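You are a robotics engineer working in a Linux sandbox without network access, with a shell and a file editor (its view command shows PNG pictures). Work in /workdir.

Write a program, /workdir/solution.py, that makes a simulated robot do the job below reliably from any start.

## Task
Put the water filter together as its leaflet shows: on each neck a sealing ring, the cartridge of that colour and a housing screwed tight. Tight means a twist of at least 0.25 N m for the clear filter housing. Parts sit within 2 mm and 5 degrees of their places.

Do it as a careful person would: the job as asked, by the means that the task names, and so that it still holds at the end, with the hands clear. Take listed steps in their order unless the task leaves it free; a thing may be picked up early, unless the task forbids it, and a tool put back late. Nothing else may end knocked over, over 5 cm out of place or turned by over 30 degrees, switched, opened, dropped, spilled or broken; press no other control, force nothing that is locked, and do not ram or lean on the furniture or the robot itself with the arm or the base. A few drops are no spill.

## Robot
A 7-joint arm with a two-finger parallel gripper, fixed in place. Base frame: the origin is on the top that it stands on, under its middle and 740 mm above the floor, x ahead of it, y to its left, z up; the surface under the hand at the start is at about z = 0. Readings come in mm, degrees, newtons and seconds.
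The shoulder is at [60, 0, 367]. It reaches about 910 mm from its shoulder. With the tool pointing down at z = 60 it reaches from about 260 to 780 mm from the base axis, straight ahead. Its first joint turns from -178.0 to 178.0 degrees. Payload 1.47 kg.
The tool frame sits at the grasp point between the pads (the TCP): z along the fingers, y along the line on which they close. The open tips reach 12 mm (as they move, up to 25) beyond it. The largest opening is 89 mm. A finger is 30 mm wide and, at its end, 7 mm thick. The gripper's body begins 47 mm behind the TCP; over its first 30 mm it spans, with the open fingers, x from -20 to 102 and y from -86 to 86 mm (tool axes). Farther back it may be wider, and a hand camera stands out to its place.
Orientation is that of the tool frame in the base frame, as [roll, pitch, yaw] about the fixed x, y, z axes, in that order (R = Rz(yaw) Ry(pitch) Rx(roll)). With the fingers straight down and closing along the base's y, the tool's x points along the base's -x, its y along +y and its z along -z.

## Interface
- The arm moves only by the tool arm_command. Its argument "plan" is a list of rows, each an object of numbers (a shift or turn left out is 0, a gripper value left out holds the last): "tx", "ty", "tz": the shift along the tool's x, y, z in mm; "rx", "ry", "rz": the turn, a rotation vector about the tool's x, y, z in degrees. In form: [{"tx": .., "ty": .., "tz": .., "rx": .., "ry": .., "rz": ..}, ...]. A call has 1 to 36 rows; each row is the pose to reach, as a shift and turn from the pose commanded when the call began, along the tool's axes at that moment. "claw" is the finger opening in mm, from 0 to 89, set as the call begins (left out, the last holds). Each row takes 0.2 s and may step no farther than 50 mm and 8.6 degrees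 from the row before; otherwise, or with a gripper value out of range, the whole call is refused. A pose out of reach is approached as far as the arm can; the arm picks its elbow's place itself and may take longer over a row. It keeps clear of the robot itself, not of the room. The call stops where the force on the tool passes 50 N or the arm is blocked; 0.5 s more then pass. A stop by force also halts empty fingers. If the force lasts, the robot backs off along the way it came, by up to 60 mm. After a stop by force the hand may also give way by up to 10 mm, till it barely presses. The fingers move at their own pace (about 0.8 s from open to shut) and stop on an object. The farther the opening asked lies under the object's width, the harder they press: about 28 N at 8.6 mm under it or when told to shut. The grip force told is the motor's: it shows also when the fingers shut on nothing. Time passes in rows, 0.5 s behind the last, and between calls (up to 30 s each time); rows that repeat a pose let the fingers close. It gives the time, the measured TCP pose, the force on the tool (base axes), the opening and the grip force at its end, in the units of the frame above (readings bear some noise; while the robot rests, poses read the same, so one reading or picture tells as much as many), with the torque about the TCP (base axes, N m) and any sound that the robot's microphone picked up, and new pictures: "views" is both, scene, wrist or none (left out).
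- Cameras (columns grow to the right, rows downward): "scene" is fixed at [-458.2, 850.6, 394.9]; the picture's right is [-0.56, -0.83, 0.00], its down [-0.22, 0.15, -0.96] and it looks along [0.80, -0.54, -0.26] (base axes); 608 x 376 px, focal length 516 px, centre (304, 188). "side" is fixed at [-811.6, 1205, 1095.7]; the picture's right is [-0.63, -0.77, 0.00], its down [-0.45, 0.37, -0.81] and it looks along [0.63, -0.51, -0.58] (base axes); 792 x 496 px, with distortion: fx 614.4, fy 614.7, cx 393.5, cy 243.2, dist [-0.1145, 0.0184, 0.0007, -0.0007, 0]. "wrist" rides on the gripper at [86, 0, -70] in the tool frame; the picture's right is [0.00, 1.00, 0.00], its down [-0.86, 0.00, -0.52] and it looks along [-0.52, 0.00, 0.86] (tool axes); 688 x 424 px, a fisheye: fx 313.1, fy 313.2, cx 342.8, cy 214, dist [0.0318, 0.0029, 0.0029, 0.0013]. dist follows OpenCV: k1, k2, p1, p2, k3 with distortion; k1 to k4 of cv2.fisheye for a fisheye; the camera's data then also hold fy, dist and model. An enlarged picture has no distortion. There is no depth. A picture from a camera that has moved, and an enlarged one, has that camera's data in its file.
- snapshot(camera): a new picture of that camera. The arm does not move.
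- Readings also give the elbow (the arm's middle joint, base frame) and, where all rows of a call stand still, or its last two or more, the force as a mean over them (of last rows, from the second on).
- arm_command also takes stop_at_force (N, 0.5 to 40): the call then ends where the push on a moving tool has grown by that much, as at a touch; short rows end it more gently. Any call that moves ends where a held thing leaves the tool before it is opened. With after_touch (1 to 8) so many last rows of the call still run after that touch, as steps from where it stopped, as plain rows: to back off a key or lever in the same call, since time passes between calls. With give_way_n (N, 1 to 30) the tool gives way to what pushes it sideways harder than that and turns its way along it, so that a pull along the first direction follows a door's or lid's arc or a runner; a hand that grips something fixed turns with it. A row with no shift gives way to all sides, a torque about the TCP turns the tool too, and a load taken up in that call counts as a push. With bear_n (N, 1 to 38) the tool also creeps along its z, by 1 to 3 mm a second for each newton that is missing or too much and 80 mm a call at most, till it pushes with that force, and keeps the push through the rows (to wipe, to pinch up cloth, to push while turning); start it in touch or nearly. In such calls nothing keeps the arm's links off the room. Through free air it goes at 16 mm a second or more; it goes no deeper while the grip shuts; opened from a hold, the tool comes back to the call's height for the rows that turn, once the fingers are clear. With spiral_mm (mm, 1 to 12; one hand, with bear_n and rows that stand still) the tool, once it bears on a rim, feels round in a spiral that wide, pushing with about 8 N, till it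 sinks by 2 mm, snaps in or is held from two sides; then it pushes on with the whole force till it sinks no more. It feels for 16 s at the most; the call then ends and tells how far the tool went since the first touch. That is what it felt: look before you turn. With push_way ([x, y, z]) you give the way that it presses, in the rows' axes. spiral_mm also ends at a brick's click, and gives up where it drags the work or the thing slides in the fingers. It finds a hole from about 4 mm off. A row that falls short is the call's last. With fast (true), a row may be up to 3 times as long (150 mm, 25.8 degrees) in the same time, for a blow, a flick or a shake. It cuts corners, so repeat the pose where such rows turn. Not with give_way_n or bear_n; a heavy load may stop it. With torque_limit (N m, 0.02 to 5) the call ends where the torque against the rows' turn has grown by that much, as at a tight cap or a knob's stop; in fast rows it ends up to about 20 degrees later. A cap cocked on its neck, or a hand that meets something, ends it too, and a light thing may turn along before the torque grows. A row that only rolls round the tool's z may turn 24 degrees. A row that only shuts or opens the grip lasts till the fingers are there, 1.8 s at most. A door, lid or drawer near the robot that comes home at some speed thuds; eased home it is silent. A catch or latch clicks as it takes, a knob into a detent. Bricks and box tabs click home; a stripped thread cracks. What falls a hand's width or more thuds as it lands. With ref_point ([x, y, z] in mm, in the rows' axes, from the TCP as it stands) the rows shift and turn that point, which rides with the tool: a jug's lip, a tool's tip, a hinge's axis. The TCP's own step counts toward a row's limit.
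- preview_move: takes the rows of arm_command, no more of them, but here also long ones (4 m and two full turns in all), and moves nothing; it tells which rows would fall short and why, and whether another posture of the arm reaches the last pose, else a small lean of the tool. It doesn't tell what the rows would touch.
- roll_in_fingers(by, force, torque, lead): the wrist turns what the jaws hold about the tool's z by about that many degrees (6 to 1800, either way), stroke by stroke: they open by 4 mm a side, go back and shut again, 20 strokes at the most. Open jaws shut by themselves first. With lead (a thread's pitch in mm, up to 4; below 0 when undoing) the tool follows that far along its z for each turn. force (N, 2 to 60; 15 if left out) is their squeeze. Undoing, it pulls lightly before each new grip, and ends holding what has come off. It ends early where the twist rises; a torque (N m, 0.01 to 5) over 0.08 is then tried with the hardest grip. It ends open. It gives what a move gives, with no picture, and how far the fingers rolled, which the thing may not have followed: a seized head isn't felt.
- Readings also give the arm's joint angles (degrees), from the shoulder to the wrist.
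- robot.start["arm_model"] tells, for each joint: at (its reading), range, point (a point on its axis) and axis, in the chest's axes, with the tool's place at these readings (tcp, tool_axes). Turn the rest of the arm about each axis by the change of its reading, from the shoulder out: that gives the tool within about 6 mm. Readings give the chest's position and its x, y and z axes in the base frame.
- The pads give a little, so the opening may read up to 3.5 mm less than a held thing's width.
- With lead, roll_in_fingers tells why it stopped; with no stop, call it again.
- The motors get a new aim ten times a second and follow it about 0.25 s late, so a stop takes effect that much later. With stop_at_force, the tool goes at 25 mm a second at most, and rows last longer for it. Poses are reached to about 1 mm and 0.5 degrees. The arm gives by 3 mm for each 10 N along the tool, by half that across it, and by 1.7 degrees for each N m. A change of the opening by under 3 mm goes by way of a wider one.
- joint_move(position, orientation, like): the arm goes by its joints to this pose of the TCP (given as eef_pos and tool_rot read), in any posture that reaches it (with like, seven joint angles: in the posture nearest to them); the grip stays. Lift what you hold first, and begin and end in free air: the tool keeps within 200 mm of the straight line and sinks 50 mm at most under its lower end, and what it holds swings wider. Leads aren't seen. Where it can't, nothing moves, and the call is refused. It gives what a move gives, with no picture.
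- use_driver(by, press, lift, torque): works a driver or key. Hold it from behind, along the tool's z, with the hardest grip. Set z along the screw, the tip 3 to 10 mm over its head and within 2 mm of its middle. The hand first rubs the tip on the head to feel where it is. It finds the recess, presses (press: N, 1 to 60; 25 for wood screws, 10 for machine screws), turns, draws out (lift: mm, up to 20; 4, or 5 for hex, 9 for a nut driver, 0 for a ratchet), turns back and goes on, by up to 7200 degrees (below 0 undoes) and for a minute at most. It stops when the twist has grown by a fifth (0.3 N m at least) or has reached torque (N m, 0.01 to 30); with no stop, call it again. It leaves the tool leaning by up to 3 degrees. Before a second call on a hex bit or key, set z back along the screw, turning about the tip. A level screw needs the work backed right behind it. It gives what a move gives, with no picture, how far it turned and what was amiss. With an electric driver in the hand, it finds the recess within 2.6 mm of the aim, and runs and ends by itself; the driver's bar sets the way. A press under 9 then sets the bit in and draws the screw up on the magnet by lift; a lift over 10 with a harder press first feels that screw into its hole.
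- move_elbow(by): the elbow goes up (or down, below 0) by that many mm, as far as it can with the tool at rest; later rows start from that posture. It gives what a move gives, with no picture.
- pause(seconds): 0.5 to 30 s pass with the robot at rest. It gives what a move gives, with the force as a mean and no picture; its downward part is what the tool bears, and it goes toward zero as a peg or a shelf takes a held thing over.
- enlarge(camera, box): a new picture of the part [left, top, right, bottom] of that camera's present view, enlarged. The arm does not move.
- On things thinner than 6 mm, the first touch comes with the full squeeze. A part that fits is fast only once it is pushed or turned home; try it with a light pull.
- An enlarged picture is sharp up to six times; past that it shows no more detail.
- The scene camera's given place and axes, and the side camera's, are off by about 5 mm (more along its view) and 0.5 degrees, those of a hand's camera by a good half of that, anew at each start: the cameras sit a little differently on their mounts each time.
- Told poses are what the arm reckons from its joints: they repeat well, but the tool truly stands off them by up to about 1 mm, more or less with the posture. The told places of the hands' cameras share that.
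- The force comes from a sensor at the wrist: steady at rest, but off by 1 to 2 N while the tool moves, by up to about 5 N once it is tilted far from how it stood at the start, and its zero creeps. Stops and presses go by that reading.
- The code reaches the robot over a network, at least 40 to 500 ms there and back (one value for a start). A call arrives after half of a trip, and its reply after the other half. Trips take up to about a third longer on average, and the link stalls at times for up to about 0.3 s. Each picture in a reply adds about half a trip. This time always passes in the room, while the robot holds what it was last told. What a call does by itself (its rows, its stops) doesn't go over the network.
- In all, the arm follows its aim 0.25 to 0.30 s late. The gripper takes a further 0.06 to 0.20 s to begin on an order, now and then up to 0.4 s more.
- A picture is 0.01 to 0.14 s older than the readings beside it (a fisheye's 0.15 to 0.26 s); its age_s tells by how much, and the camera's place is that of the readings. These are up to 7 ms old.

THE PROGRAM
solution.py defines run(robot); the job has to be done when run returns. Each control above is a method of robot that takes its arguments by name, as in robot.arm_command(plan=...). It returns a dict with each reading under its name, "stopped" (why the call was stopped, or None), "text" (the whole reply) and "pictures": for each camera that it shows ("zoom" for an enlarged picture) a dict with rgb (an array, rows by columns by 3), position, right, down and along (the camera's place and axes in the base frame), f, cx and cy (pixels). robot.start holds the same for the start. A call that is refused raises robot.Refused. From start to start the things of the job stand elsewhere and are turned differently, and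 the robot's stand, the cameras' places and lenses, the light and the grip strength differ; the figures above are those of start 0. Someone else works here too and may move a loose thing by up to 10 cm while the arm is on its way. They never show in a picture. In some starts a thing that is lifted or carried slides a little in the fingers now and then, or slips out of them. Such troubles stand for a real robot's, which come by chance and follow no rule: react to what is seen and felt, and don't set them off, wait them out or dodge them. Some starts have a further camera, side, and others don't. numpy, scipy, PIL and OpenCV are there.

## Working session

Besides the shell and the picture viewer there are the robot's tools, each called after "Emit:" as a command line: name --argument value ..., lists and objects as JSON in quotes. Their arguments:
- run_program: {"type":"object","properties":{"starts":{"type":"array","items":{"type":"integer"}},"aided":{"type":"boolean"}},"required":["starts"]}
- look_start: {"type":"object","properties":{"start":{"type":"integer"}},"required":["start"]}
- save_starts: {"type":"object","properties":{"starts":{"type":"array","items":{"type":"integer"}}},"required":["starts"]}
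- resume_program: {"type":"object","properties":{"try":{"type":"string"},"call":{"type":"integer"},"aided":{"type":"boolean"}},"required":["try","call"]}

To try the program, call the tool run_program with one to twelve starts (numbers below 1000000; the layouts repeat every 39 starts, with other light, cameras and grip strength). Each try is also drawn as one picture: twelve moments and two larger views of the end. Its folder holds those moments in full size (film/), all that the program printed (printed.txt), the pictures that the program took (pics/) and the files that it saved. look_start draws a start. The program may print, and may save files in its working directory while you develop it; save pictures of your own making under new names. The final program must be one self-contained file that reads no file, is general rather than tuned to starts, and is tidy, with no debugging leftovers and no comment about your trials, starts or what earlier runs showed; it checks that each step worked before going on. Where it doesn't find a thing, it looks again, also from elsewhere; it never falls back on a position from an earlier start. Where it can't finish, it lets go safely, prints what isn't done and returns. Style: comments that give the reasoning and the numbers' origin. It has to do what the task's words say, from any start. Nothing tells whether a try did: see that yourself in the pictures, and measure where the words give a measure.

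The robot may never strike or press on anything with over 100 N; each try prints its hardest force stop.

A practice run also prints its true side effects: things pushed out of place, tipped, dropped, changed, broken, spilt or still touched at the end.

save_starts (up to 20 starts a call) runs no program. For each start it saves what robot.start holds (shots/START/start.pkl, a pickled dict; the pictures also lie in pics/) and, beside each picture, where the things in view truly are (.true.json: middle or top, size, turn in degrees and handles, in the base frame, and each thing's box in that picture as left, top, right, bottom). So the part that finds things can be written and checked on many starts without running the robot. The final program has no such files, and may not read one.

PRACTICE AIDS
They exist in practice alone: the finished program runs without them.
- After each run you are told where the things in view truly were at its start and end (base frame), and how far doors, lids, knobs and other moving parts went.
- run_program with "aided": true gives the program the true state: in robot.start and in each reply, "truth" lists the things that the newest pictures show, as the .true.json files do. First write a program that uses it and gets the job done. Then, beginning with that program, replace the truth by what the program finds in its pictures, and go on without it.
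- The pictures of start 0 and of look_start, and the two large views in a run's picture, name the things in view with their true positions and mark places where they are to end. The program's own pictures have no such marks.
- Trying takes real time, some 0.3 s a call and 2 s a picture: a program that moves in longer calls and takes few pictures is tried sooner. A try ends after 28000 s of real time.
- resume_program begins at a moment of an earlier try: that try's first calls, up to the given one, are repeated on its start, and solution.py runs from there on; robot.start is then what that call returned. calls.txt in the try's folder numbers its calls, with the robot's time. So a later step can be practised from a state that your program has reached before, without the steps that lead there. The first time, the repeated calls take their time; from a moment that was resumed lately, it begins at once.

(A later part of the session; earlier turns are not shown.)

```bash
cd /workdir && ls && wc -l src/*.py && cat src/1_common.py src/2_arm.py
```

```text
__pycache__
build.sh
cal0.npy
core.py
dev.py
dev_log.py
ds.py
ed.py
fit1.py
head.py
m.png
m1.png
m_cart.png
m_housing.png
m_ring.png
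meas.py
meas2.py
mont.py
p1.txt
p2.txt
pics
res.py
resume.sh
runs
shots
show.py
solution.py
src
src_018
start0
t_base.py
t_board.py
t_bore.py
t_col.py
t_col2.py
t_dbg.py
t_dim.py
t_find.py
t_h.py
t_ik.py
t_man.py
t_man2.py
t_mast.py
t_ov.py
t_part.py
t_plan.py
t_plate.py
t_plate2.py
t_post.py
t_ref.py
t_sv.py
t_v.py
tab.py
x_collect.py
x_jm.py
x_look.py
x_model.py
x_null.py
x_roll.py
x_set.py
  178 src/1_common.py
  284 src/2_arm.py
  101 src/3_room.py
  113 src/4_sight.py
  259 src/5_find.py
  230 src/6_measure.py
  207 src/7_pilot.py
  254 src/8_hand.py
  325 src/9_job.py
 1951 total
"""Puts a three-stage water filter together: rings, then cartridges, then housings.

Lengths are in mm and angles in degrees. The sizes below are those of the kit and of
the robot, measured on close-up pictures and by touch; all places are found by sight.
"""
import itertools
from contextlib import suppress
from functools import cached_property

import cv2
import numpy as np
from scipy.ndimage import map_coordinates
from scipy.optimize import least_squares, minimize
from scipy.spatial.transform import Rotation

UP = np.array([0.0, 0.0, 1.0])

# The green parts board. Its frame has x along it and y away from the robot.
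BOARD_HALF = np.array([370.0, 150.0])
BOARD_TOP = 12.0
# Three pairs of rails, which hold the rings off the board: their x, the pairs' spacing, and one rail's box.
RAILS_X, RAILS_APART, RAIL_LOW, RAIL_HIGH = -215.0, 95.0, np.array([-34.0, 7.0, 0.0]), np.array([34.0, 11.0, 20.0])
TABLE_HALF = np.array([620.0, 395.0])

# The filter base. Its frame is under the middle neck, with x toward the tap.
DECK = 40.0
RIM = 56.0
NECK_X = (-85.0, 0.0, 85.0)
NECK_INNER, NECK_OUTER, THREAD_RADIUS = 17.8, 20.0, 20.8
LABEL_Y, LABEL_HALF = -40.0, np.array([20.0, 7.0])
BODY_LOW, BODY_HIGH = np.array([-132.0, -52.0]), np.array([160.0, 40.0])
TAP = np.array([[148.0, 21, 40], [148, 21, 112], [160, 21, 136], [185, 21, 144], [208, 21, 127]])
PITCH = 2.0

# The parts: outer radius and length. A part's axis points up once it is fitted.
COLOURS = ("white", "black", "orange")
SIZE = {"ring": (27.15, 4.0), "housing": (25.5, 102.0), **{c: (16.0, 80.0) for c in COLOURS}}
# Once fitted, rings and cartridges rest on the deck and housings on their rings.
SEAT = {"ring": DECK, "housing": DECK + 4.0, **{c: DECK for c in COLOURS}}
# The opening that reads in a grip, and the one for coming and going: about 5 mm to spare on each side.
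# A ring's curved wall holds the flat pads apart by twice its thickness.
GRIP_WIDTH = {"ring": 11.0, "housing": 48.4, **{c: 31.6 for c in COLOURS}}
CLEAR_WIDTH = {"ring": 24.0, "housing": 62.0, **{c: 44.0 for c in COLOURS}}
# Their outlines in pictures, as radius, low end and high end; rounded edges make them a little short.
RING_EDGE, RING_HOLE = (27.15, -1.45, 1.45), (21.5, -1.45, 1.45)
CARTRIDGE_EDGE = (15.85, -39.4, 39.4)
COLLAR, COLLAR_BORE = (26.9, -50.3, -32.5), (21.5, -50.3, -31.2)
TUBE_WALL, BUTTON = (21.5, -26.0, 37.0), (7.85, 47.75, 50.4)

# The leaflet is an A3 card leaning back on a foot.
LEAFLET_HALF, LEAFLET_RUN, LEAFLET_HEIGHT, LEAFLET_DEPTH = 210.0, 130.0, 265.0, 195.0

# The robot's first axis, the plate that it stands on, that plate's round foot and the camera mast.
AXIS = np.array([60.0, 0.0, 0.0])
PLATE_LOW, PLATE_HIGH, FOOT_RADIUS = np.array([-139.0, -131.0, 66.0]), np.array([139.0, 210.0, 101.0]), 123.0
MAST = np.array([-96.0, 178.0, 0.0])


class Trouble(Exception):
    """A step did not work; the caller looks again and retries."""


def name_of(kind):
    return kind + " cartridge" if kind in COLOURS else kind


def unit(v):
    v = np.asarray(v, float)
    return v / (np.linalg.norm(v, axis=-1, keepdims=True) + 1e-12)


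def turn(rotation_vector):
    return cv2.Rodrigues(np.radians(np.asarray(rotation_vector, float)))[0]


def turn_of(matrix):
    return Rotation.from_matrix(matrix).as_rotvec(degrees=True)


def swing(a, b):
    """The smallest rotation that takes the direction a to the direction b."""
    normal = np.cross(a, b)
    return turn(unit(normal) * np.degrees(np.arctan2(np.linalg.norm(normal), a @ b)))


def angle_between(a, b):
    return float(np.degrees(np.arccos(np.clip(unit(a) @ unit(b), -1, 1))))


def wrap(angle):
    return (angle + 180.0) % 360.0 - 180.0


def heading(angle):
    return np.array([np.cos(np.radians(angle)), np.sin(np.radians(angle)), 0.0])


def bearing(v):
    return float(np.degrees(np.arctan2(v[1], v[0])))


def flat_distance(a, b):
    return float(np.hypot(a[0] - b[0], a[1] - b[1]))


def circle(count):
    angles = np.linspace(0, 2 * np.pi, count, endpoint=False)
    return np.c_[np.cos(angles), np.sin(angles), np.zeros(count)]


def grid(*axes):
    return np.stack(np.meshgrid(*axes, indexing="ij"), -1).reshape(-1, len(axes)).astype(float)


class Pose:
    """A place and an orientation; calling it takes local points to the outer frame."""

    def __init__(self, p=(0, 0, 0), rot=None):
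        self.p = np.array(p, float)
        self.rot = np.eye(3) if rot is None else np.array(rot, float)

    @classmethod
    def flat(cls, x, y, yaw):
        return cls((x, y, 0), turn(UP * yaw))

    @classmethod
    def along(cls, p, axis):
        axis = unit(axis)
        return cls(p, swing(UP, axis) if axis[2] > -0.999 else np.diag([1.0, -1.0, -1.0]))

    @classmethod
    def read(cls, reply):
        return cls(reply["eef_pos"], Rotation.from_euler("xyz", reply["tool_rot"], degrees=True).as_matrix())

    def __call__(self, points):
        return np.asarray(points, float) @ self.rot.T + self.p

    def __matmul__(self, other):
        return Pose(self(other.p), self.rot @ other.rot)

    def local(self, points):
        return (np.asarray(points, float) - self.p) @ self.rot

    def inverse(self):
        return Pose(-self.p @ self.rot, self.rot.T)

    def shifted(self, by):
        return Pose(self.p + by, self.rot)

    @property
    def z(self):
        return self.rot[:, 2]

    @property
    def yaw(self):
        return bearing(self.rot[:, 0])


class Part:
    """A ring, a housing or a cartridge (named by its colour); the pose is at its middle."""

    def __init__(self, kind, pose, size=None):
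        self.kind, self.pose = kind, pose
        self.radius, self.length = size or SIZE[kind]

    def moved(self, by):
        return Part(self.kind, by @ self.pose)

    @property
    def tilt(self):
        return angle_between(self.pose.z, UP)

    def end(self, sign):
        return self.pose((0, 0, sign * self.length / 2))

    def outline_points(self):
        rim = circle(16) * self.radius
        return self.pose(np.vstack([rim + UP * z for z in np.linspace(-1, 1, 5) * self.length / 2]))


# ---------------------------------------------------------------- the arm

# The wrist lies this far behind the TCP.
WRIST = 247.0


def tip_depth(opening):
    """How far the fingertips reach past the TCP: they swing on links 55 mm long."""
    return np.sqrt(55.0 ** 2 - (opening / 2 - 9.0) ** 2) - 29.9


def finger_balls(opening):
    """The fingers and their links as balls (x, y, z, radius) in the tool frame."""
    tip, half = tip_depth(opening), opening / 2
    balls = [(x, half + 3.5, up, 3.5) for x in (-11.5, -4, 4, 11.5) for up in (3.5, 11, 19, 27, 35)]
    balls += [(x, half + 8, up, 4.5) for x in (-6, 6) for up in (11, 20, 29)]
    balls += [(x, half + out, up, 9) for x in (-7, 7) for out, up in ((11, 44), (19, 53), (26, 62))]
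    # The outer link has a knee. It swings about a pin 35 mm off the middle and 91 mm behind the TCP.
    sin, cos = (half - 9.0) / 55, (tip + 29.9) / 55
    balls += [(x, 35 + out * cos + down * sin, tip + 91 + out * sin - down * cos, 9) for x in (-7, 7) for out, down in ((15, 50), (10, 28))]
    return np.array([(x, side * y, tip - up, r) for side in (-1, 1) for x, y, up, r in balls])


# The gripper's body, its cable box, the flange, and the camera on its strut.
PALM_BALLS = np.array(
    [(x, y, -57, 10) for x in (-12, 0, 12) for y in (-38, -19, 0, 19, 38)]
    + [(x, y, z, 22) for x in (-15, 15) for y in (-28, 0, 28) for z in (-80, -105, -130)]
    + [(-40, 0, z, 20) for z in (-98, -120)] + [(0, 0, -168, 52)]
    + [(91, 0, -79, 21), (70, 0, -98, 9), (55, 0, -110, 9)], float)


def placed(balls, pose):
    return np.c_[pose(balls[:, :3]), balls[:, 3]]


def tool_down(side, lean=0.0):
    """Fingers down, the camera toward the bearing `side`; lean swings the fingers that way."""
    return turn(UP * side) @ np.diag([1.0, -1.0, -1.0]) @ turn((0, lean, 0))


def lean_and_twist(pose):
    """Splits an orientation into a lean and the camera's bearing from straight outward.

    The last joint reads about minus that twist, so it must not be taken through 180.
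    """
    lean = swing(-UP, pose.z)
    return turn_of(lean), wrap(bearing(lean.T @ pose.rot[:, 0]) - bearing(pose.p - AXIS))


def divide(start, goal, count):
    """At least `count` poses along a straight line, the start left out."""
    rotation, count = turn_of(start.rot.T @ goal.rot), max(1, int(np.ceil(count)))
    return [Pose(start.p + (goal.p - start.p) * s, start.rot @ turn(rotation * s)) for s in np.arange(1, count + 1) / count]


def straight(start, goal, step):
    """The same with steps of `step` mm and 7.5 degrees at most; a row may turn 8.6."""
    return divide(start, goal, max(np.linalg.norm(goal.p - start.p) / step, np.linalg.norm(turn_of(start.rot.T @ goal.rot)) / 7.5))


def sweep(start, goal, step, bulge=0.0):
    """Poses from start to goal that bend round the robot's column, by `bulge` more, and spare the last joint."""
    ends = [pose.p - AXIS for pose in (start, goal)]
    nearest = min(np.hypot(*ends[0][:2]), np.hypot(*ends[1][:2]), 330.0)
    (lean0, twist0), (lean1, twist1) = lean_and_twist(start), lean_and_twist(goal)

    def at(s):
        p = ends[0] + (ends[1] - ends[0]) * s
        p[:2] *= max(1.0, (nearest + bulge * np.sin(np.pi * s)) / np.hypot(*p[:2]))
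        return Pose(p + AXIS, turn(lean0 + (lean1 - lean0) * s) @ tool_down(bearing(p) + twist0 + (twist1 - twist0) * s))

    shares = np.linspace(0, 1, 41)
    poses = [at(s) for s in shares]
    rows = np.cumsum([0] + [max(np.linalg.norm(b.p - a.p) / step, np.linalg.norm(turn_of(a.rot.T @ b.rot)) / 7.5, 1e-6)
                            for a, b in zip(poses, poses[1:])])
    count = int(np.ceil(rows[-1]))
    return [at(s) for s in np.interp(np.arange(1, count + 1) / count * rows[-1], rows, shares)]


def shoulder_joints(rot):
    """The angles about z, y and z that make up a rotation; of the two answers, that with the last one nearer to 0."""
    angles = np.degrees(np.arctan2([rot[1, 2], np.hypot(*rot[:2, 2]), rot[2, 1]], [rot[0, 2], rot[2, 2], -rot[2, 0]]))
    return angles if abs(angles[2]) <= 90 else wrap(angles * (1, -1, 1) + (180, 0, 180))


def wrist_joints(rot, hinge):
    """The same for the wrist, where the direction of the middle joint's axis, `hinge`, picks the answer."""
    first = bearing(hinge) - 90
    rest = turn(-UP * first) @ rot
    return wrap(np.r_[first, np.degrees(np.arctan2([rest[0, 2], rest[1, 0]], [rest[2, 2], rest[1, 1]]))])


class Kinematics:
    """The arm's joints, to tell beforehand what is in reach and where the links would be."""

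    def __init__(self, start):
        model = start["arm_model"]
        chest = Pose(start["chest position"], np.transpose(start["chest axes"]))
        self.at = np.array(model["at"], float)
        self.limits = np.array(model["range"], float)
        self.points = chest(model["point"])
        self.axes = unit(np.array(model["axis"]) @ chest.rot.T)
        self.tool = Pose.read(start)
        self.stretched = self.chain(np.zeros(7))

    def chain(self, joints):
        rot, shift, points, axes = np.eye(3), np.zeros(3), [], []
        for point, axis, angle in zip(self.points, self.axes, joints - self.at):
            points.append(rot @ point + shift)
            axes.append(rot @ axis)
            rot = rot @ turn(axis * angle)
            shift = points[-1] - rot @ point
        return np.array(points), np.array(axes), Pose(shift, rot) @ self.tool

    def jacobian(self, joints):
        """The tool's pose and how it moves with each joint; a turn of one radian counts like a shift of 200 mm."""
        points, axes, tool = self.chain(joints)
        return tool, np.hstack([np.cross(axes, tool.p - points), axes * 200]).T

    def leverage(self, joints):
        """The tool's way for one radian of the joints, in its worst direction. Near 0, small steps make the joints fly."""
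        return np.linalg.svd(self.jacobian(joints)[1], compute_uv=False)[-1]

    def solve(self, pose, joints):
        """The least change of the joints that reaches the pose, as the arm itself picks it; else None."""
        for _ in range(14):
            joints = np.clip(joints, self.limits[:, 0] + 3, self.limits[:, 1] - 3)
            tool, jacobian = self.jacobian(joints)
            error = np.r_[pose.p - tool.p, cv2.Rodrigues(pose.rot @ tool.rot.T)[0].ravel() * 200]
            if np.linalg.norm(error) < 0.5:
                return joints
            change = np.degrees(jacobian.T @ np.linalg.solve(jacobian @ jacobian.T + 30 * np.eye(6), error))
            joints = joints + change * min(1.0, 25.0 / np.abs(change).max())
        return None

    def postures(self, pose):
        """All kinds of joints that reach a pose with the elbow high, within the joints' ranges or not.

        The wrist stands 76 mm to one side of the tool's axis. Mostly that is the robot's side,
        but places near the robot are only reached with the wrist swung round, and the elbow with it.
        """
        points, _, tool = self.stretched
        links = np.array([points[3] - points[1], points[5] - points[3]])
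        lengths = np.linalg.norm(links, axis=1)
        centre = pose((0, 0, -WRIST)) - points[1]
        sideways = unit(np.cross(pose.z, heading(bearing(centre))))
        around = wrap(np.arange(0, 360, 2.0))
        offset = circle(len(around))[:, :2] @ [np.cross(sideways, pose.z), sideways]
        wrist, hinge = centre - 76 * offset, np.cross(offset, pose.z)
        # Shoulder, elbow and wrist make a triangle, which swivels till the forearm is square to the wrist's hinge.
        span, line = np.linalg.norm(wrist, axis=1, keepdims=True), unit(wrist)
        with np.errstate(invalid="ignore", divide="ignore"):
            corners = np.arccos((lengths ** 2 + span ** 2 - lengths[::-1] ** 2) / (2 * lengths * span))
            slopes = np.arccos(line[:, 2:]) + corners * (-1, 1) - np.arctan2(links[:, 0], links[:, 2])
            forearm = unit(wrist * (1, 1, 0)) * np.sin(slopes[:, 1:]) + UP * np.cos(slopes[:, 1:])
            fixed = line * (forearm * line).sum(1, keepdims=True)
            a, b, c = ((vector * hinge).sum(1, keepdims=True) for vector in (forearm - fixed, np.cross(line, forearm), fixed))
            swivels = wrap(np.degrees(np.arctan2(b, a) + np.arccos(-c / np.hypot(a, b)) * (-1, 1)))
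        taken = []
        for i, swivel in sorted(((i, swivels[i, k]) for i, k in np.argwhere(np.abs(swivels) < 70)), key=lambda item: abs(item[1])):
            if all(max(abs(around[i] - other), abs(swivel - swivelled)) > 12 for other, swivelled in taken):
                taken.append((around[i], swivel))
                upper, fore = np.degrees(slopes[i])
                upper_arm, lower_arm = (turn(line[i] * swivel) @ turn(UP * bearing(line[i])) @ turn((0, slope, 0)) for slope in (upper, fore))
                yield np.r_[shoulder_joints(upper_arm), fore - upper, wrist_joints(lower_arm.T @ pose.rot @ tool.rot.T, hinge[i] @ lower_arm)]

    def track(self, path, joints):
        """The joints at the start and along the path; None if the arm would fall short."""
        found = [joints]
        for pose in path:
            found.append(self.solve(pose, found[-1]))
            if found[-1] is None:
                return None
        return found

    def link_balls(self, joints):
        """The wrist, the forearm, which runs back along the fifth axis, the elbow with its motor on the right, and the upper arm's end."""
        points, axes, tool = self.chain(joints)
        wrist = [np.r_[tool((0, 0, -z)), 50] for z in (205, 245)]
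        forearm = [np.r_[points[5] - axes[4] * back, 65] for back in range(0, 301, 60)]
        return np.array(wrist + forearm + [np.r_[points[3], 58], np.r_[points[3] - axes[3] * 55, 52], np.r_[points[2], 45]])


class Arm:
    """Sends poses of the base frame to the robot and keeps the latest readings."""

    def __init__(self, robot):
        self.robot = robot
        self.kinematics = Kinematics(robot.start)
        self.reply = robot.start
        self.aim = Pose.read(robot.start)
        # The part in the fingers, with its pose in the tool frame.
        self.held = None

    @property
    def pose(self):
        return Pose.read(self.reply)

    @property
    def joints(self):
        return np.array(self.reply["joint angles"], float)

    @property
    def opening(self):
        return self.reply["gripper_width"]

    def rows(self, poses):
        rows, last = [], np.zeros(3)
        for pose in poses:
            rotation = turn_of(self.aim.rot.T @ pose.rot)
            # Past half a turn the vector flips; the long way round keeps the rows continuous.
            other = rotation - 360 * unit(rotation)
            last = other if np.linalg.norm(other - last) < np.linalg.norm(rotation - last) else rotation
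            values = np.r_[self.aim.local(pose.p), last]
            rows.append(dict(zip(("tx", "ty", "tz", "rx", "ry", "rz"), map(float, values))))
        return rows

    def can_follow(self, poses):
        picked = [poses[i] for i in sorted(set(np.linspace(0, len(poses) - 1, 36).round().astype(int)))]
        try:
            return "fall short" not in self.robot.preview_move(plan=self.rows(picked))["text"]
        except self.robot.Refused:
            return False

    def take_reply(self, reply):
        """Notes a reply; the fingers close further as soon as a held part has left them."""
        self.reply = reply
        if self.held is not None and self.opening < GRIP_WIDTH[self.held.kind] - 7:
            name, self.held = name_of(self.held.kind), None
            self.rejoin()
            raise Trouble("the %s slipped out of the fingers" % name)

    def send(self, poses, **options):
        """Follows the poses; returns why it stopped early, or None."""
        for first in range(0, len(poses), 36):
            chunk = poses[first:first + 36]
            reply = self.robot.arm_command(plan=self.rows(chunk), **options)
            self.aim = Pose.read(reply) if reply["stopped"] else chunk[-1]
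            self.take_reply(reply)
            if reply["stopped"]:
                return reply["stopped"]
        return None

    def follow(self, poses):
        """Follows the poses through free air and comes to rest, so that pictures are sharp."""
        stopped = self.send(poses + poses[-1:])
        miss, twist = self.pose.p - self.aim.p, turn_of(self.aim.rot.T @ self.pose.rot)
        # The joints stick within about 1 mm of their aim. More than that is a true offset; of less, a third is taken for one.
        share = 1.0 if np.linalg.norm(miss) > 2 or np.linalg.norm(twist) > 1.5 else 0.33
        self.aim = Pose(self.aim.p + miss * share, self.aim.rot @ turn(twist * share))
        if stopped or np.linalg.norm(miss) > 10:
            raise Trouble("the arm did not arrive: %s" % (stopped or "it fell short"))

    def go(self, goal, step=30.0):
        self.follow(straight(self.aim, goal, step))

    def go_by_joints(self, pose, joints):
        orientation = Rotation.from_matrix(pose.rot).as_euler("xyz", degrees=True)
        reply = self.robot.joint_move(position=pose.p.tolist(), orientation=orientation.tolist(), like=joints.tolist())
        self.aim = Pose.read(reply)
        self.take_reply(reply)
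        if reply["stopped"]:
            raise Trouble("the arm did not arrive: " + reply["stopped"])

    def feel(self, goal, force):
        """Goes toward a pose at the slow pace of a guarded move; True if something pushed back."""
        return self.send(straight(self.aim, goal, 4.0) + [goal], stop_at_force=force) is not None

    def push_down(self, force, **options):
        self.send([self.aim] * 10, bear_n=force, push_way=(-UP @ self.aim.rot).tolist(), **options)

    def claw(self, opening):
        self.held = None
        self.send([self.aim], claw=float(opening))

    def open_to(self, opening):
        if abs(self.opening - opening) > 1.5:
            self.claw(opening)

    def rejoin(self):
        """Takes the measured pose for the aim: friction and pushing make the two drift apart."""
        self.aim = self.pose
```

```bash
cd /workdir && cat src/3_room.py src/7_pilot.py
```

```text
# ---------------------------------------------------------------- room to move

def box_distance(points, low, high):
    outside = np.maximum(low - points, points - high)
    return np.linalg.norm(np.maximum(outside, 0), axis=-1) + np.minimum(outside.max(-1), 0)


def cylinder_distance(points, radius, low, high):
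    outside = np.stack([np.hypot(points[:, 0], points[:, 1]) - radius,
                        np.maximum(low - points[:, 2], points[:, 2] - high)], -1)
    return np.linalg.norm(np.maximum(outside, 0), axis=-1) + np.minimum(outside.max(-1), 0)


def segment_distance(points, a, b):
    share = np.clip((points - a) @ (b - a) / ((b - a) @ (b - a)), 0, 1)
    return np.linalg.norm(points - a - share[:, None] * (b - a), axis=-1)


def part_distance(points, part):
    return cylinder_distance(part.pose.local(points), part.radius, -part.length / 2, part.length / 2)


class Room:
    """What is known to stand around: the board, the base, the leaflet and the parts."""

    def __init__(self):
        self.board = self.base = self.leaflet = self.napkin = None
        self.loose = []
        self.stacks = [[] for _ in NECK_X]
        # Till things have been found, anything under this height may be in the way.
        self.unknown_height = LEAFLET_HEIGHT

    def neck(self, index, z=0.0):
        return self.base((NECK_X[index], 0, z))

    def seated(self, kind, index):
        return Part(kind, Pose(self.neck(index, SEAT[kind] + SIZE[kind][1] / 2)))

    def necks(self):
        """The necks as parts, for telling what they hide."""
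        return [Part("neck", Pose(self.neck(index, (DECK + RIM) / 2)), (NECK_OUTER - 1, RIM - DECK - 2)) for index in range(3)]

    def parts(self, but=None):
        fitted = [self.seated(kind, index) for index, stack in enumerate(self.stacks) for kind in stack]
        return [part for part in self.loose if part is not but] + fitted

    def floor(self, points):
        """The height of the table, the board or the base's deck under the points."""
        points = np.atleast_2d(points)
        height = np.where((np.abs(self.board.local(points)[:, :2]) < BOARD_HALF).all(1), BOARD_TOP, 0.0)
        if self.base is not None:
            inside = self.base.local(points)[:, :2]
            height[((inside > BODY_LOW) & (inside < BODY_HIGH)).all(1)] = DECK
        return height

    def support_distance(self, points):
        """The distance from what parts rest on: the table, the board, its rails and the base with its necks."""
        on_board = self.board.local(points)
        x, y, z = on_board.T
        by_rail = np.c_[x - RAILS_X, np.minimum(np.abs(y), np.abs(np.abs(y) - RAILS_APART)), z]
        found = [z, box_distance(on_board, np.r_[-BOARD_HALF, -50], np.r_[BOARD_HALF, BOARD_TOP]),
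                 box_distance(by_rail, RAIL_LOW, RAIL_HIGH)]
        if self.base is not None:
            on_base = self.base.local(points)
            found.append(box_distance(on_base, np.r_[BODY_LOW, 0], np.r_[BODY_HIGH, DECK]))
            found += [cylinder_distance(on_base - (x, 0, 0), THREAD_RADIUS, 0, RIM) for x in NECK_X]
        return np.min(found, 0)

    def fixture_distance(self, points, stand=True):
        """The distance from the walls, the shelf, the mast, the robot's stand, the napkin, the tap and the leaflet."""
        on_board = self.board.local(points)
        found = [TABLE_HALF[1] - on_board[:, 1], TABLE_HALF[0] - on_board[:, 0],
                 np.maximum(80 - on_board[:, 1], 735 - points[:, 2]), points[:, 2] - self.unknown_height,
                 cylinder_distance(points - MAST, 27, 100, 1200)]
        if stand:
            found += [box_distance(points, PLATE_LOW, PLATE_HIGH), cylinder_distance(points, FOOT_RADIUS, 0, 70),
                      cylinder_distance(points - AXIS, 70, 100, 400)]
        if self.napkin is not None:
            found.append(cylinder_distance(points - self.napkin[0], self.napkin[1], 0, 30))
        if self.base is not None:
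            on_base = self.base.local(points)
            found += [segment_distance(on_base, a, b) - 5 for a, b in zip(TAP, TAP[1:])]
        if self.leaflet is not None:
            x, y, z = self.leaflet.local(points).T
            face = (z * LEAFLET_RUN - y * LEAFLET_HEIGHT) / np.hypot(LEAFLET_RUN, LEAFLET_HEIGHT)
            gaps = np.stack([np.abs(x) - LEAFLET_HALF, np.max([face, y - LEAFLET_DEPTH, z - LEAFLET_HEIGHT], 0)], -1)
            found.append(np.linalg.norm(np.maximum(gaps, 0), axis=-1) + np.minimum(gaps.max(-1), 0))
        return np.min(found, 0)

    def clearance(self, balls, but=None, over_support=0.0, stand=True):
        """The narrowest gap between the balls and the room, leaving out the part `but`.

        The supports' heights are known much better than the rest, so the caller may credit
        the gap to them with `over_support`.
        """
        points = balls[:, :3]
        found = [self.fixture_distance(points, stand), self.support_distance(points) + over_support]
        found += [part_distance(points, part) for part in self.parts(but)]
        return float((np.min(found, 0) - balls[:, 3]).min())


# ---------------------------------------------------------------- getting about

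CAMERA = np.array([86.0, 0.0, -70.0])
# Things are looked at 22 degrees off the tool's z: near the picture's middle, above the fingers.
SIGHT = np.array([-np.sin(np.radians(22)), 0.0, np.cos(np.radians(22))])
# The TCP stays under this height, so that the wrist passes under the shelf.
CEILING = 400.0
# No loose part stands taller than a housing on the board.
OVER_PARTS = 115.0
# Where work is done, the joints keep within these ranges: well off their stops, and the upper arm not turned over.
USUAL_LOW, USUAL_HIGH = np.array([-165, -100, -115, 20, -160, -80, -162]), np.array([165, 100, 115, 175, 160, 150, 162])
# The joints fly at a leverage of about 12; twice that is asked for on the way, and more where things are touched.
LEVERAGE_ON_WAY, LEVERAGE_AT_WORK = 22.0, 30.0


def raised(pose, height):
    """The pose lifted to a height, and drawn inward if the arm (700 mm to the wrist) needs that."""
    if height <= pose.p[2]:
        return pose
    pose = pose.shifted(UP * (height - pose.p[2]))
    wrist = pose((0, 0, -WRIST)) - AXIS
    excess = np.hypot(*wrist[:2]) - np.sqrt(700.0 ** 2 - (wrist[2] - 367) ** 2)
    return pose.shifted(-heading(bearing(wrist)) * excess) if excess > 0 else pose


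def cramped(pose):
    """A cost for places so near the robot that the arm has to fold up."""
    return 0.1 * max(0.0, 300 - flat_distance(pose.p, AXIS))


def hops(corners, step):
    """Joints along straight lines through the corners, the first left out. In hops this short the arm keeps to those lines."""
    return [joints for a, b in zip(corners, corners[1:]) for joints in np.linspace(a, b, int(np.abs(b - a).max() // step) + 2)[1:]]


class Pilot(Arm):
    """The arm with its knowledge of the room: plans clear ways and takes pictures."""

    def __init__(self, robot):
        super().__init__(robot)
        self.room = Room()
        self.mount, self.gain = Pose(), np.ones(3)
        self.camera = Pose.read(robot.start).inverse() @ View(robot.start["pictures"]["wrist"]).told
        self.lens = robot.start["pictures"]["wrist"]
        # Postures to which the robot has found no way.
        self.refused = []

    def balls(self, opening):
        """The hand and the part in it as balls in the tool frame."""
        found = [finger_balls(opening), PALM_BALLS]
        if self.held is not None:
            points = self.held.outline_points()
            found.append(np.c_[points, np.zeros(len(points))])
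        return np.vstack(found)

    def gap(self, pose):
        return self.room.clearance(placed(self.balls(self.opening), pose))

    def link_gap(self, joints):
        return self.room.clearance(self.kinematics.link_balls(joints), stand=False)

    def can_pass(self, track):
        """Whether the arm may pass through these joints; it may always leave the place where it is."""
        leverage = min(LEVERAGE_ON_WAY, 0.8 * self.kinematics.leverage(self.joints))
        margin = min(5.0, self.link_gap(self.joints) - 5)
        return track is not None and all(self.kinematics.leverage(joints) > leverage and self.link_gap(joints) > margin for joints in track)

    def at_ease(self, track):
        return track is not None and all((USUAL_LOW < joints).all() and (joints < USUAL_HIGH).all()
                                         and self.kinematics.leverage(joints) > LEVERAGE_AT_WORK
                                         and self.link_gap(joints) > 10 for joints in track)

    def can_work(self, joints, goal, work):
        """Whether the arm, with these joints at the goal, follows the path `work` at ease and can rise again."""
        track = self.kinematics.track
        return (self.at_ease([joints]) and self.at_ease(track(work, joints))
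                and self.can_pass(track(straight(goal, raised(goal, min(goal.p[2] + 80, 260)), 20.0), joints)))

    def strain(self, joints):
        """A cost for postures that are twisted, folded up, weak or far from the present one."""
        return (0.1 * np.abs(joints[[1, 2, 4]]).sum() + max(0.0, joints[3] - 165) + 0.1 * np.abs(joints - self.joints).max()
                - min(45.0, self.kinematics.leverage(joints)))

    def postures(self, goal, work):
        """The joints that suit the work at a goal, the best first."""
        usual = [joints for joints in self.kinematics.postures(goal) if (USUAL_LOW < joints).all() and (joints < USUAL_HIGH).all()]
        return (joints for joints in sorted(usual, key=self.strain) if self.can_work(joints, goal, work))

    def crossings(self, goal, spacing):
        """Ever higher pairs of poses, over the hand and over the goal, with clear ways up and down."""
        # A part is carried low, so that it would not fall far; the empty hand passes over
        # everything, since things may have been moved.
        lowest = max(OVER_PARTS + 35 if self.held is None else 0.0, min(self.aim.p[2], goal.p[2]))
        ends = [(pose, min(6.0, self.gap(pose) - 2)) for pose in (self.aim, goal)]
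        for height in np.arange(lowest, max(lowest, CEILING) + 1, spacing):
            if all(self.gap(pose) >= margin for end, margin in ends for pose in straight(end, raised(end, height), 15.0)):
                yield raised(self.aim, height), raised(goal, height)

    def fly(self, goal, work):
        """Goes up, across and down to the goal, if the posture that this leads to suits the work there."""
        step = 45.0 if self.held is None else 25.0
        paths = (straight(self.aim, first, step) + sweep(first, last, step, bulge) + straight(last, goal, step)
                 for first, last in self.crossings(goal, 15.0) for bulge in (0.0, 150.0)
                 if all(self.gap(pose) > 12 for pose in [first] + sweep(first, last, 20.0, bulge)))
        for path in itertools.islice(paths, 4):
            track = self.kinematics.track(path, self.joints)
            if track is None or not self.can_work(track[-1], goal, work):
                continue
            # Where the joints have far to go, the rows are made shorter.
            changes = np.abs(np.diff(track, axis=0)).max(1)
            path = [pose for a, b, change in zip([self.aim] + path, path, changes) for pose in divide(a, b, change / 12)]
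            track = self.kinematics.track(path, self.joints)
            if self.can_pass(track) and self.can_work(track[-1], goal, work) and self.can_follow(path):
                self.follow(path)
                return True
        return False

    def joint_route(self, goal, posture, bend):
        """A clear way to a chosen posture at the goal: a pose to rise to, and joints to pass through from there; or None.

        With a `bend` of the elbow, the arm makes the turn with its upper arm upright and the fingers down.
        """
        kinematics = self.kinematics
        for first, last in self.crossings(goal, 40.0):
            up = kinematics.track(straight(self.aim, first, 20.0), self.joints)
            down = kinematics.track(straight(goal, last, 20.0), posture)
            if not (self.can_pass(up) and self.can_pass(down)):
                break
            ends, margin = np.array([up[-1], down[-1]]), min(5.0, self.link_gap(up[-1]) - 5)
            upright = ends * (1, 0, 1, 0, 0, 0, 1) + (0, -10, 0, bend, 0, 190 - bend, 0) if bend else []
            stops = hops([ends[0], *upright, ends[1]], 45.0)
            if (all(np.abs(joints - other).max() > 10 for joints in stops for other in self.refused)
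                    and (self.held is None or last.p[2] > goal.p[2] + 20)
                    and all(self.gap(kinematics.chain(joints)[2]) > 18 and self.link_gap(joints) > margin
                            for joints in hops([ends[0], *stops], 5.0))):
                return first, stops
        return None

    def fly_by_joints(self, goal, work, posture, bend):
        """Like `fly`, but across by the joints, so as to arrive in a chosen posture."""
        route = self.joint_route(goal, posture, bend)
        if route is None:
            return False
        self.go(route[0], 25.0)
        for joints in route[1]:
            try:
                self.go_by_joints(self.kinematics.chain(joints)[2], joints)
            except self.robot.Refused:
                self.refused.append(joints)
                return self.fly(goal, work)
        self.go(goal, 25.0)
        return True

    def travel(self, goals, work=lambda goal: [], choice=4):
        """Goes to one of the first few goals that have a clear way and from which the path `work(goal)` can be followed.

        Gives that goal, or None.
        """
        goals = (goal for goal in goals if next(self.postures(goal, work(goal)), None) is not None)
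        for _ in range(3):
            tried = []
            for goal in itertools.islice(goals, choice):
                if self.fly(goal, work(goal)):
                    return goal
                tried.append(goal)
            ends = [(goal, joints) for goal in tried for joints in itertools.islice(self.postures(goal, work(goal)), 2)]
            ends.sort(key=lambda end: self.strain(end[1]))
            for bend, (goal, joints) in itertools.product((0, 145, 128), ends[:6]):
                if self.fly_by_joints(goal, work(goal), joints, bend):
                    return goal
        return None

    def viewpoints(self, target, distance, side, leans):
        """Tool poses that show the target, those with the camera nearest to the bearing `side` first."""
        outward = bearing(target - AXIS)
        choices = []
        for twist, (rank, lean) in itertools.product(range(-150, 151, 15), enumerate(leans)):
            rot = tool_down(outward + twist, lean)
            pose = Pose(target - rot @ (CAMERA + SIGHT * distance), rot)
            choices.append((abs(wrap(outward + twist - side)) + 25 * rank + 4 * cramped(pose), pose))
        return (pose for _, pose in sorted(choices, key=lambda item: item[0]) if pose.p[2] < CEILING and self.gap(pose) > 15)

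    def face(self, target, distance, side, leans=(0, 15, -15, 30, -30, 45)):
        """Brings the camera to a distance from the target; False if it can't get there."""
        return self.travel(self.viewpoints(target, distance, side, leans)) is not None

    def wrist_view(self, picture):
        view = View(picture, self.pose, self.opening)
        view.correct(self.mount)
        view.gain = self.gain
        return view

    def snapshot(self):
        return self.wrist_view(self.robot.snapshot(camera="wrist")["pictures"]["wrist"])

    def close_up(self, points, margin=12.0):
        """An enlarged picture of the points with a margin in mm round them."""
        whole = View(self.lens)
        whole.pose = self.pose @ self.mount @ self.camera
        pixels = whole.pixels(points)
        spare = margin * whole.focal[0] / np.linalg.norm(points - whole.pose.p, axis=1).min()
        low = np.clip(pixels.min(0) - spare, 0, whole.size - 40)
        high = np.clip(pixels.max(0) + spare, low + 40, whole.size)
        box = [int(value) for value in np.r_[low, high]]
        return self.wrist_view(self.robot.enlarge(camera="wrist", box=box)["pictures"]["zoom"])
```

```bash
cd /workdir && cat src/8_hand.py
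```

```text
# ---------------------------------------------------------------- taking up and putting down

# The hand comes and goes along its fingers, from this far back; the tips are then clear of the part.
STAND_OFF = 50.0
# A ring squashes when gripped across, so its wall is pinched, this far from its middle.
RING_GRIP = 21.3
# Of an outline that truly is where it is fitted, 0.8 and more lies on edges.
GOOD_FIT = 0.6


def grip_across(part, angle, roll, along, beyond):
    """The tool's pose for a grip across a cartridge or housing.

    The hand stands `angle` off the part's upper end and is rolled about its axis; the tips
    reach `beyond` the axis, at `along` from the part's middle.
    """
    axis = part.pose.z
    toward = UP if abs(axis[2]) < 0.7 else AXIS - part.pose.p
    side = turn(axis * roll) @ unit(toward - axis * (toward @ axis)) * (-1 if angle < 0 else 1)
    cos, sin, _ = heading(angle)
    back, x = cos * axis + sin * side, sin * axis - cos * side
    place = part.pose((0, 0, along)) + back * (tip_depth(GRIP_WIDTH[part.kind]) - beyond)
    return Pose(place, np.c_[x, np.cross(x, back), -back])


def plunge(pose, depth=STAND_OFF):
    """The path from a pose onward along its fingers."""
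    return straight(pose, pose.shifted(pose.z * depth), 10.0)


def angle_in_hand(held):
    return float(np.degrees(np.arctan2(held.pose.z[0], -held.pose.z[2])))


class Hand(Pilot):
    """Measures loose parts, takes them up, stands them upright and sets them down."""

    def examine(self, part):
        """Measures a part on two close-ups from different sides, and finds out which end is its upper one."""
        for _ in range(2):
            if part.kind in COLOURS and abs(part.pose.z[2]) < 0.7:
                # A lying cartridge is seen from both ends, as flat as may be, to see its bore.
                sides, leans = bearing(part.pose.z) + np.array([0, 180]), (-20, -5, 10, 25, 40)
            else:
                sides, leans = bearing(part.pose.p - AXIS) + np.array([-50, 50]), (0, 15, -15, 30, -30, 45)
            sides = sorted(sides, key=lambda side: abs(wrap(side - self.pose.yaw)))
            views = [self.close_up(part.outline_points(), 25.0) for side in sides if self.face(part.pose.p, 210, side, leans)]
            if not views:
                raise Trouble("the camera can't get to the %s" % name_of(part.kind))
            seen, quality = measure_part(views, part, self.room.parts(part), self.room)
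            shift = np.linalg.norm(seen.pose.p - part.pose.p)
            if quality < GOOD_FIT and shift < 15:
                break
            part.pose = seen.pose
            if shift < 15:
                if upside_down(views, part):
                    part.pose = Pose.along(part.pose.p, -part.pose.z)
                return
        raise Trouble("the %s is not where it was seen" % name_of(part.kind))

    def twist_change(self, pose):
        return abs(lean_and_twist(pose)[1] - lean_and_twist(self.pose)[1])

    def hand_gap(self, pose, part):
        """The hand's least gap to other things on its way into a grip; supports may come 5 mm nearer."""
        opened, shut = self.balls(CLEAR_WIDTH[part.kind]), self.balls(GRIP_WIDTH[part.kind])
        balls = [placed(shut, pose)] + [placed(opened, pose.shifted(-pose.z * back)) for back in (0, STAND_OFF / 2, STAND_OFF)]
        return self.room.clearance(np.vstack(balls), but=part, over_support=5.0)

    def ring_grips(self, ring):
        """Grips on a ring's wall, the tips level with its underside; best where they land on both rails."""
        found = []
        for axis, side, hand in itertools.product([ring.pose.z, UP] if ring.tilt > 5 else [UP], range(0, 360, 15), (-90, 90)):
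            outward = swing(UP, ring.pose.z) @ heading(side)
            place = ring.end(-1) + outward * RING_GRIP + axis * tip_depth(CLEAR_WIDTH["ring"])
            pose = Pose(place, swing(UP, axis) @ tool_down(side + hand))
            gap = self.hand_gap(pose, ring)
            if gap > 0:
                off_rails = abs(outward @ self.room.board.rot[:, 1])
                found.append((10 * max(0.0, 4 - gap) + 10 * off_rails + 0.02 * self.twist_change(pose) + cramped(pose), pose))
        return [pose for _, pose in sorted(found, key=lambda item: item[0])]

    def straight_grips(self, part):
        """Grips from above with the part's axis along the fingers, as it is needed on a neck."""
        if part.kind == "ring":
            return self.ring_grips(part)
        if part.tilt > 35:
            return []
        # The pads lie on a cartridge's top 33 mm, and on a housing's tube just under its dome.
        along = part.length / 2 - (21.0 if part.kind == "housing" else 17.0)
        gaps = {roll: self.hand_gap(grip_across(part, 0, roll, along, 16.0), part) for roll in range(0, 360, 15)}
        grips = {roll: grip_across(part, 0, roll, along, 16.0) for roll, gap in gaps.items() if gap > 6.5}
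        return [grips[roll] for roll in sorted(grips, key=lambda r: 0.05 * self.twist_change(grips[r]) - min(gaps[r], 20))]

    def slanted_grips(self, part):
        """Grips for a part that lies, stands on its head or is far out.

        Up to 70 degrees off its upper end it can be stood up at once, with the hand leaning
        that much; from the other grips it is first laid down nearer by and the right way round.
        """
        if part.kind == "ring":
            return
        choices = []
        for size, sign, roll in itertools.product((15, 25, 35, 45, 55, 65, 78, 90, 105, 120, 135), (-1, 1), range(0, 360, 10)):
            pose = grip_across(part, sign * size, roll, 0.0, 0.0)
            lean, later = angle_between(pose.z, -UP), size if size < 70 else abs(size - 90)
            if lean < 60:
                choices.append((max(lean, later) + 60 * abs(pose.rot[2, 1]) + 200 * (size > 70), sign * size, roll))
        for _, angle, roll in sorted(choices):
            for along, beyond in itertools.product((0.18 * part.length, 0.0), (14.0, 10.0, 7.0, 5.0)):
                pose = grip_across(part, angle, roll, along, beyond)
                if self.hand_gap(pose, part) > 6.5 and (part_distance(pose(PALM_BALLS[:, :3]), part) - PALM_BALLS[:, 3]).min() > 4:
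                    yield pose
                    break

    def take(self, part, grips):
        """Takes a part by the first grip that the arm can get to; False if there is none."""
        kind = part.kind
        self.open_to(CLEAR_WIDTH[kind])
        above = self.travel((grip.shifted(-grip.z * STAND_OFF) for grip in grips), plunge)
        if above is None:
            return False
        # One last look: the part may have been moved meanwhile.
        seen, quality = fit_part([self.close_up(part.outline_points())], part, self.room.parts(part), (3, 3, 0.3, 0.3, 0.3, 1))
        if quality < GOOD_FIT - 0.1:
            raise Trouble("the %s is no longer where it was" % name_of(kind))
        above, part.pose = above.shifted(seen.pose.p - part.pose.p), seen.pose
        self.go(above)
        # A ring is only 4 mm high, so the tips feel for what it lies on.
        grip = above.shifted(above.z * (STAND_OFF + (1.0 if kind == "ring" else 0.0)))
        if self.feel(grip, 3.0 if kind == "ring" else 5.0):
            if np.linalg.norm(grip.p - self.pose.p) > 4.0:
                raise Trouble("the fingers met something on the way to the %s" % name_of(kind))
            self.go(self.aim.shifted(-grip.z * 0.3))
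        self.claw(0.0)
        if abs(self.opening - GRIP_WIDTH[kind]) > 4.0:
            self.claw(CLEAR_WIDTH[kind])
            raise Trouble("the fingers missed the %s" % name_of(kind))
        self.room.loose.remove(part)
        self.held = part.moved(self.pose.inverse())
        # Closing has drawn the part between the pads and laid it flat against them.
        x, y, z = self.held.pose.p
        middle = (0.0, np.sign(y) * RING_GRIP, tip_depth(GRIP_WIDTH[kind]) - 2) if kind == "ring" else (x, 0.0, z)
        self.held.pose = Pose.along(middle, self.held.pose.z * (1, 0, 1))
        return True

    def fetch(self, part):
        """Takes a measured part from above; one that can't be taken so is first stood up on a free spot."""
        for _ in range(4):
            if self.take(part, self.straight_grips(part)):
                return
            if not self.take(part, self.slanted_grips(part)):
                raise Trouble("there is no way to grip the %s" % name_of(part.kind))
            part = self.set_down()
            self.examine(part)
        raise Trouble("the %s won't stand upright" % name_of(part.kind))

    def measure_held(self, view):
        """Finds the held part in a close-up. It can slide along the pads and turn between them, little else."""
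        tool = self.pose
        expected = self.held.moved(tool)
        best = expected, 0.0
        for slide, angle in itertools.product((0, 8, -8, 16), (0, 10, -10, 20, -20)):
            start = self.held.moved(tool @ Pose((0, 0, slide)) @ Pose(UP * 10, turn((0, angle, 0))) @ Pose(-UP * 10))
            best = max(best, fit_part([view], start, (), (4, 0.5, 4, 1, 6, 1), tool.rot), key=lambda fit: fit[1])
            if best[1] > 0.75:
                break
        if best[1] < GOOD_FIT - 0.1:
            raise Trouble("the %s has shifted in the fingers" % name_of(self.held.kind))
        self.held = best[0].moved(tool.inverse())

    def carrying(self, middle, axis, rot):
        """The tool's pose, turned little from `rot`, that gives the held part this middle and axis."""
        rot = swing(rot @ self.held.pose.z, axis) @ rot
        return Pose(middle - rot @ self.held.pose.p, rot)

    def free_spots(self):
        """Even places with room for the hand all round, in easy reach; the nearest first."""
        room = self.room
        spots = table_points(room.board, 20.0, [0.0])
        spots[:, 2] = room.floor(spots)
        reach = np.hypot(*(spots - AXIS)[:, :2].T)
        keep = (reach > 350) & (reach < 560) & (spots[:, 2] < DECK)
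        keep &= (np.abs(room.board.local(spots)[:, :2]) < TABLE_HALF - 130).all(1)
        for around in np.vstack([circle(12) * 30, circle(20) * 55]):
            keep &= (room.floor(spots + around) == spots[:, 2]) & (room.support_distance(spots + around + UP * 15) > 14)
        gaps = np.min([room.fixture_distance(spots + UP * 40)] + [part_distance(spots + UP * 40, part) for part in room.parts()], 0)
        costs = np.linalg.norm(spots - self.pose.p, axis=1) + 5 * np.maximum(0, 110 - gaps)
        picked = []
        for spot in spots[keep & (gaps > 60)][np.argsort(costs[keep & (gaps > 60)])]:
            if all(flat_distance(spot, other) > 50 for other in picked):
                picked.append(spot)
        return picked

    def set_down(self):
        """Sets the held part on a free spot, upright if its grip allows, and gives it back as a loose part."""
        angle = angle_in_hand(self.held)
        upright = abs(angle) < 72
        lean = angle if upright else angle - np.copysign(90, angle)
        height = self.held.length / 2 if upright else self.held.radius

        def hovering(spot, rot):
            return self.carrying(spot + UP * (height + 20), UP if upright else unit(rot @ self.held.pose.z * (1, 1, 0)), rot)

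        def goals():
            for spot in self.free_spots():
                poses = [hovering(spot, tool_down(side, lean)) for side in range(0, 360, 15)]
                # The fingers had best point away from the robot, and a lying part's upper end toward it.
                inward = heading(bearing(AXIS - spot))
                for pose in sorted(poses, key=lambda pose: 0.005 * self.twist_change(pose) + pose.z @ inward)[:12 if upright else 24]:
                    hand = placed(np.vstack([finger_balls(CLEAR_WIDTH[self.held.kind]), PALM_BALLS]), pose.shifted(-UP * 20))
                    if (upright or pose.rot @ self.held.pose.z @ inward > 0.3) and self.room.clearance(hand, over_support=19.0) > 15:
                        yield pose

        above = self.travel(goals(), lambda pose: [pose.shifted(-UP * 20)] + plunge(pose.shifted(-UP * 20), -STAND_OFF))
        if above is None:
            raise Trouble("there is no free spot for the %s" % name_of(self.held.kind))
        spot = above(self.held.pose.p) - UP * (height + 20)
        self.measure_held(self.close_up(self.held.moved(self.pose).outline_points(), 20.0))
        self.go(hovering(spot, self.aim.rot), 15.0)
        return self.put_down()

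    def put_down(self):
        """Lowers the held part till it touches, lets go and draws back."""
        lowest = self.held.moved(self.pose).outline_points()[:, 2].min()
        self.feel(self.aim.shifted(-UP * (lowest + 3)), 3.0)
        return self.release()

    def release(self):
        part = self.held.moved(self.pose)
        self.claw(CLEAR_WIDTH[part.kind])
        self.room.loose.append(part)
        self.withdraw()
        return part

    def withdraw(self):
        """Draws the hand back along its fingers, which must not be shut on anything."""
        self.rejoin()
        if self.reply["grasp_force"] > 2 and self.opening > 3:
            self.claw(min(89.0, self.opening + 14))
        self.follow(plunge(self.aim, -STAND_OFF))

    def let_go(self):
        """After a trouble: sets down what the hand holds, on a free spot or else right there, and draws back."""
        for way in (self.set_down, self.put_down):
            if self.held is not None:
                with suppress(Trouble, self.robot.Refused):
                    way()
                    return
        if self.aim.p[2] < CEILING - STAND_OFF:
            with suppress(Trouble, self.robot.Refused):
                self.withdraw()
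```

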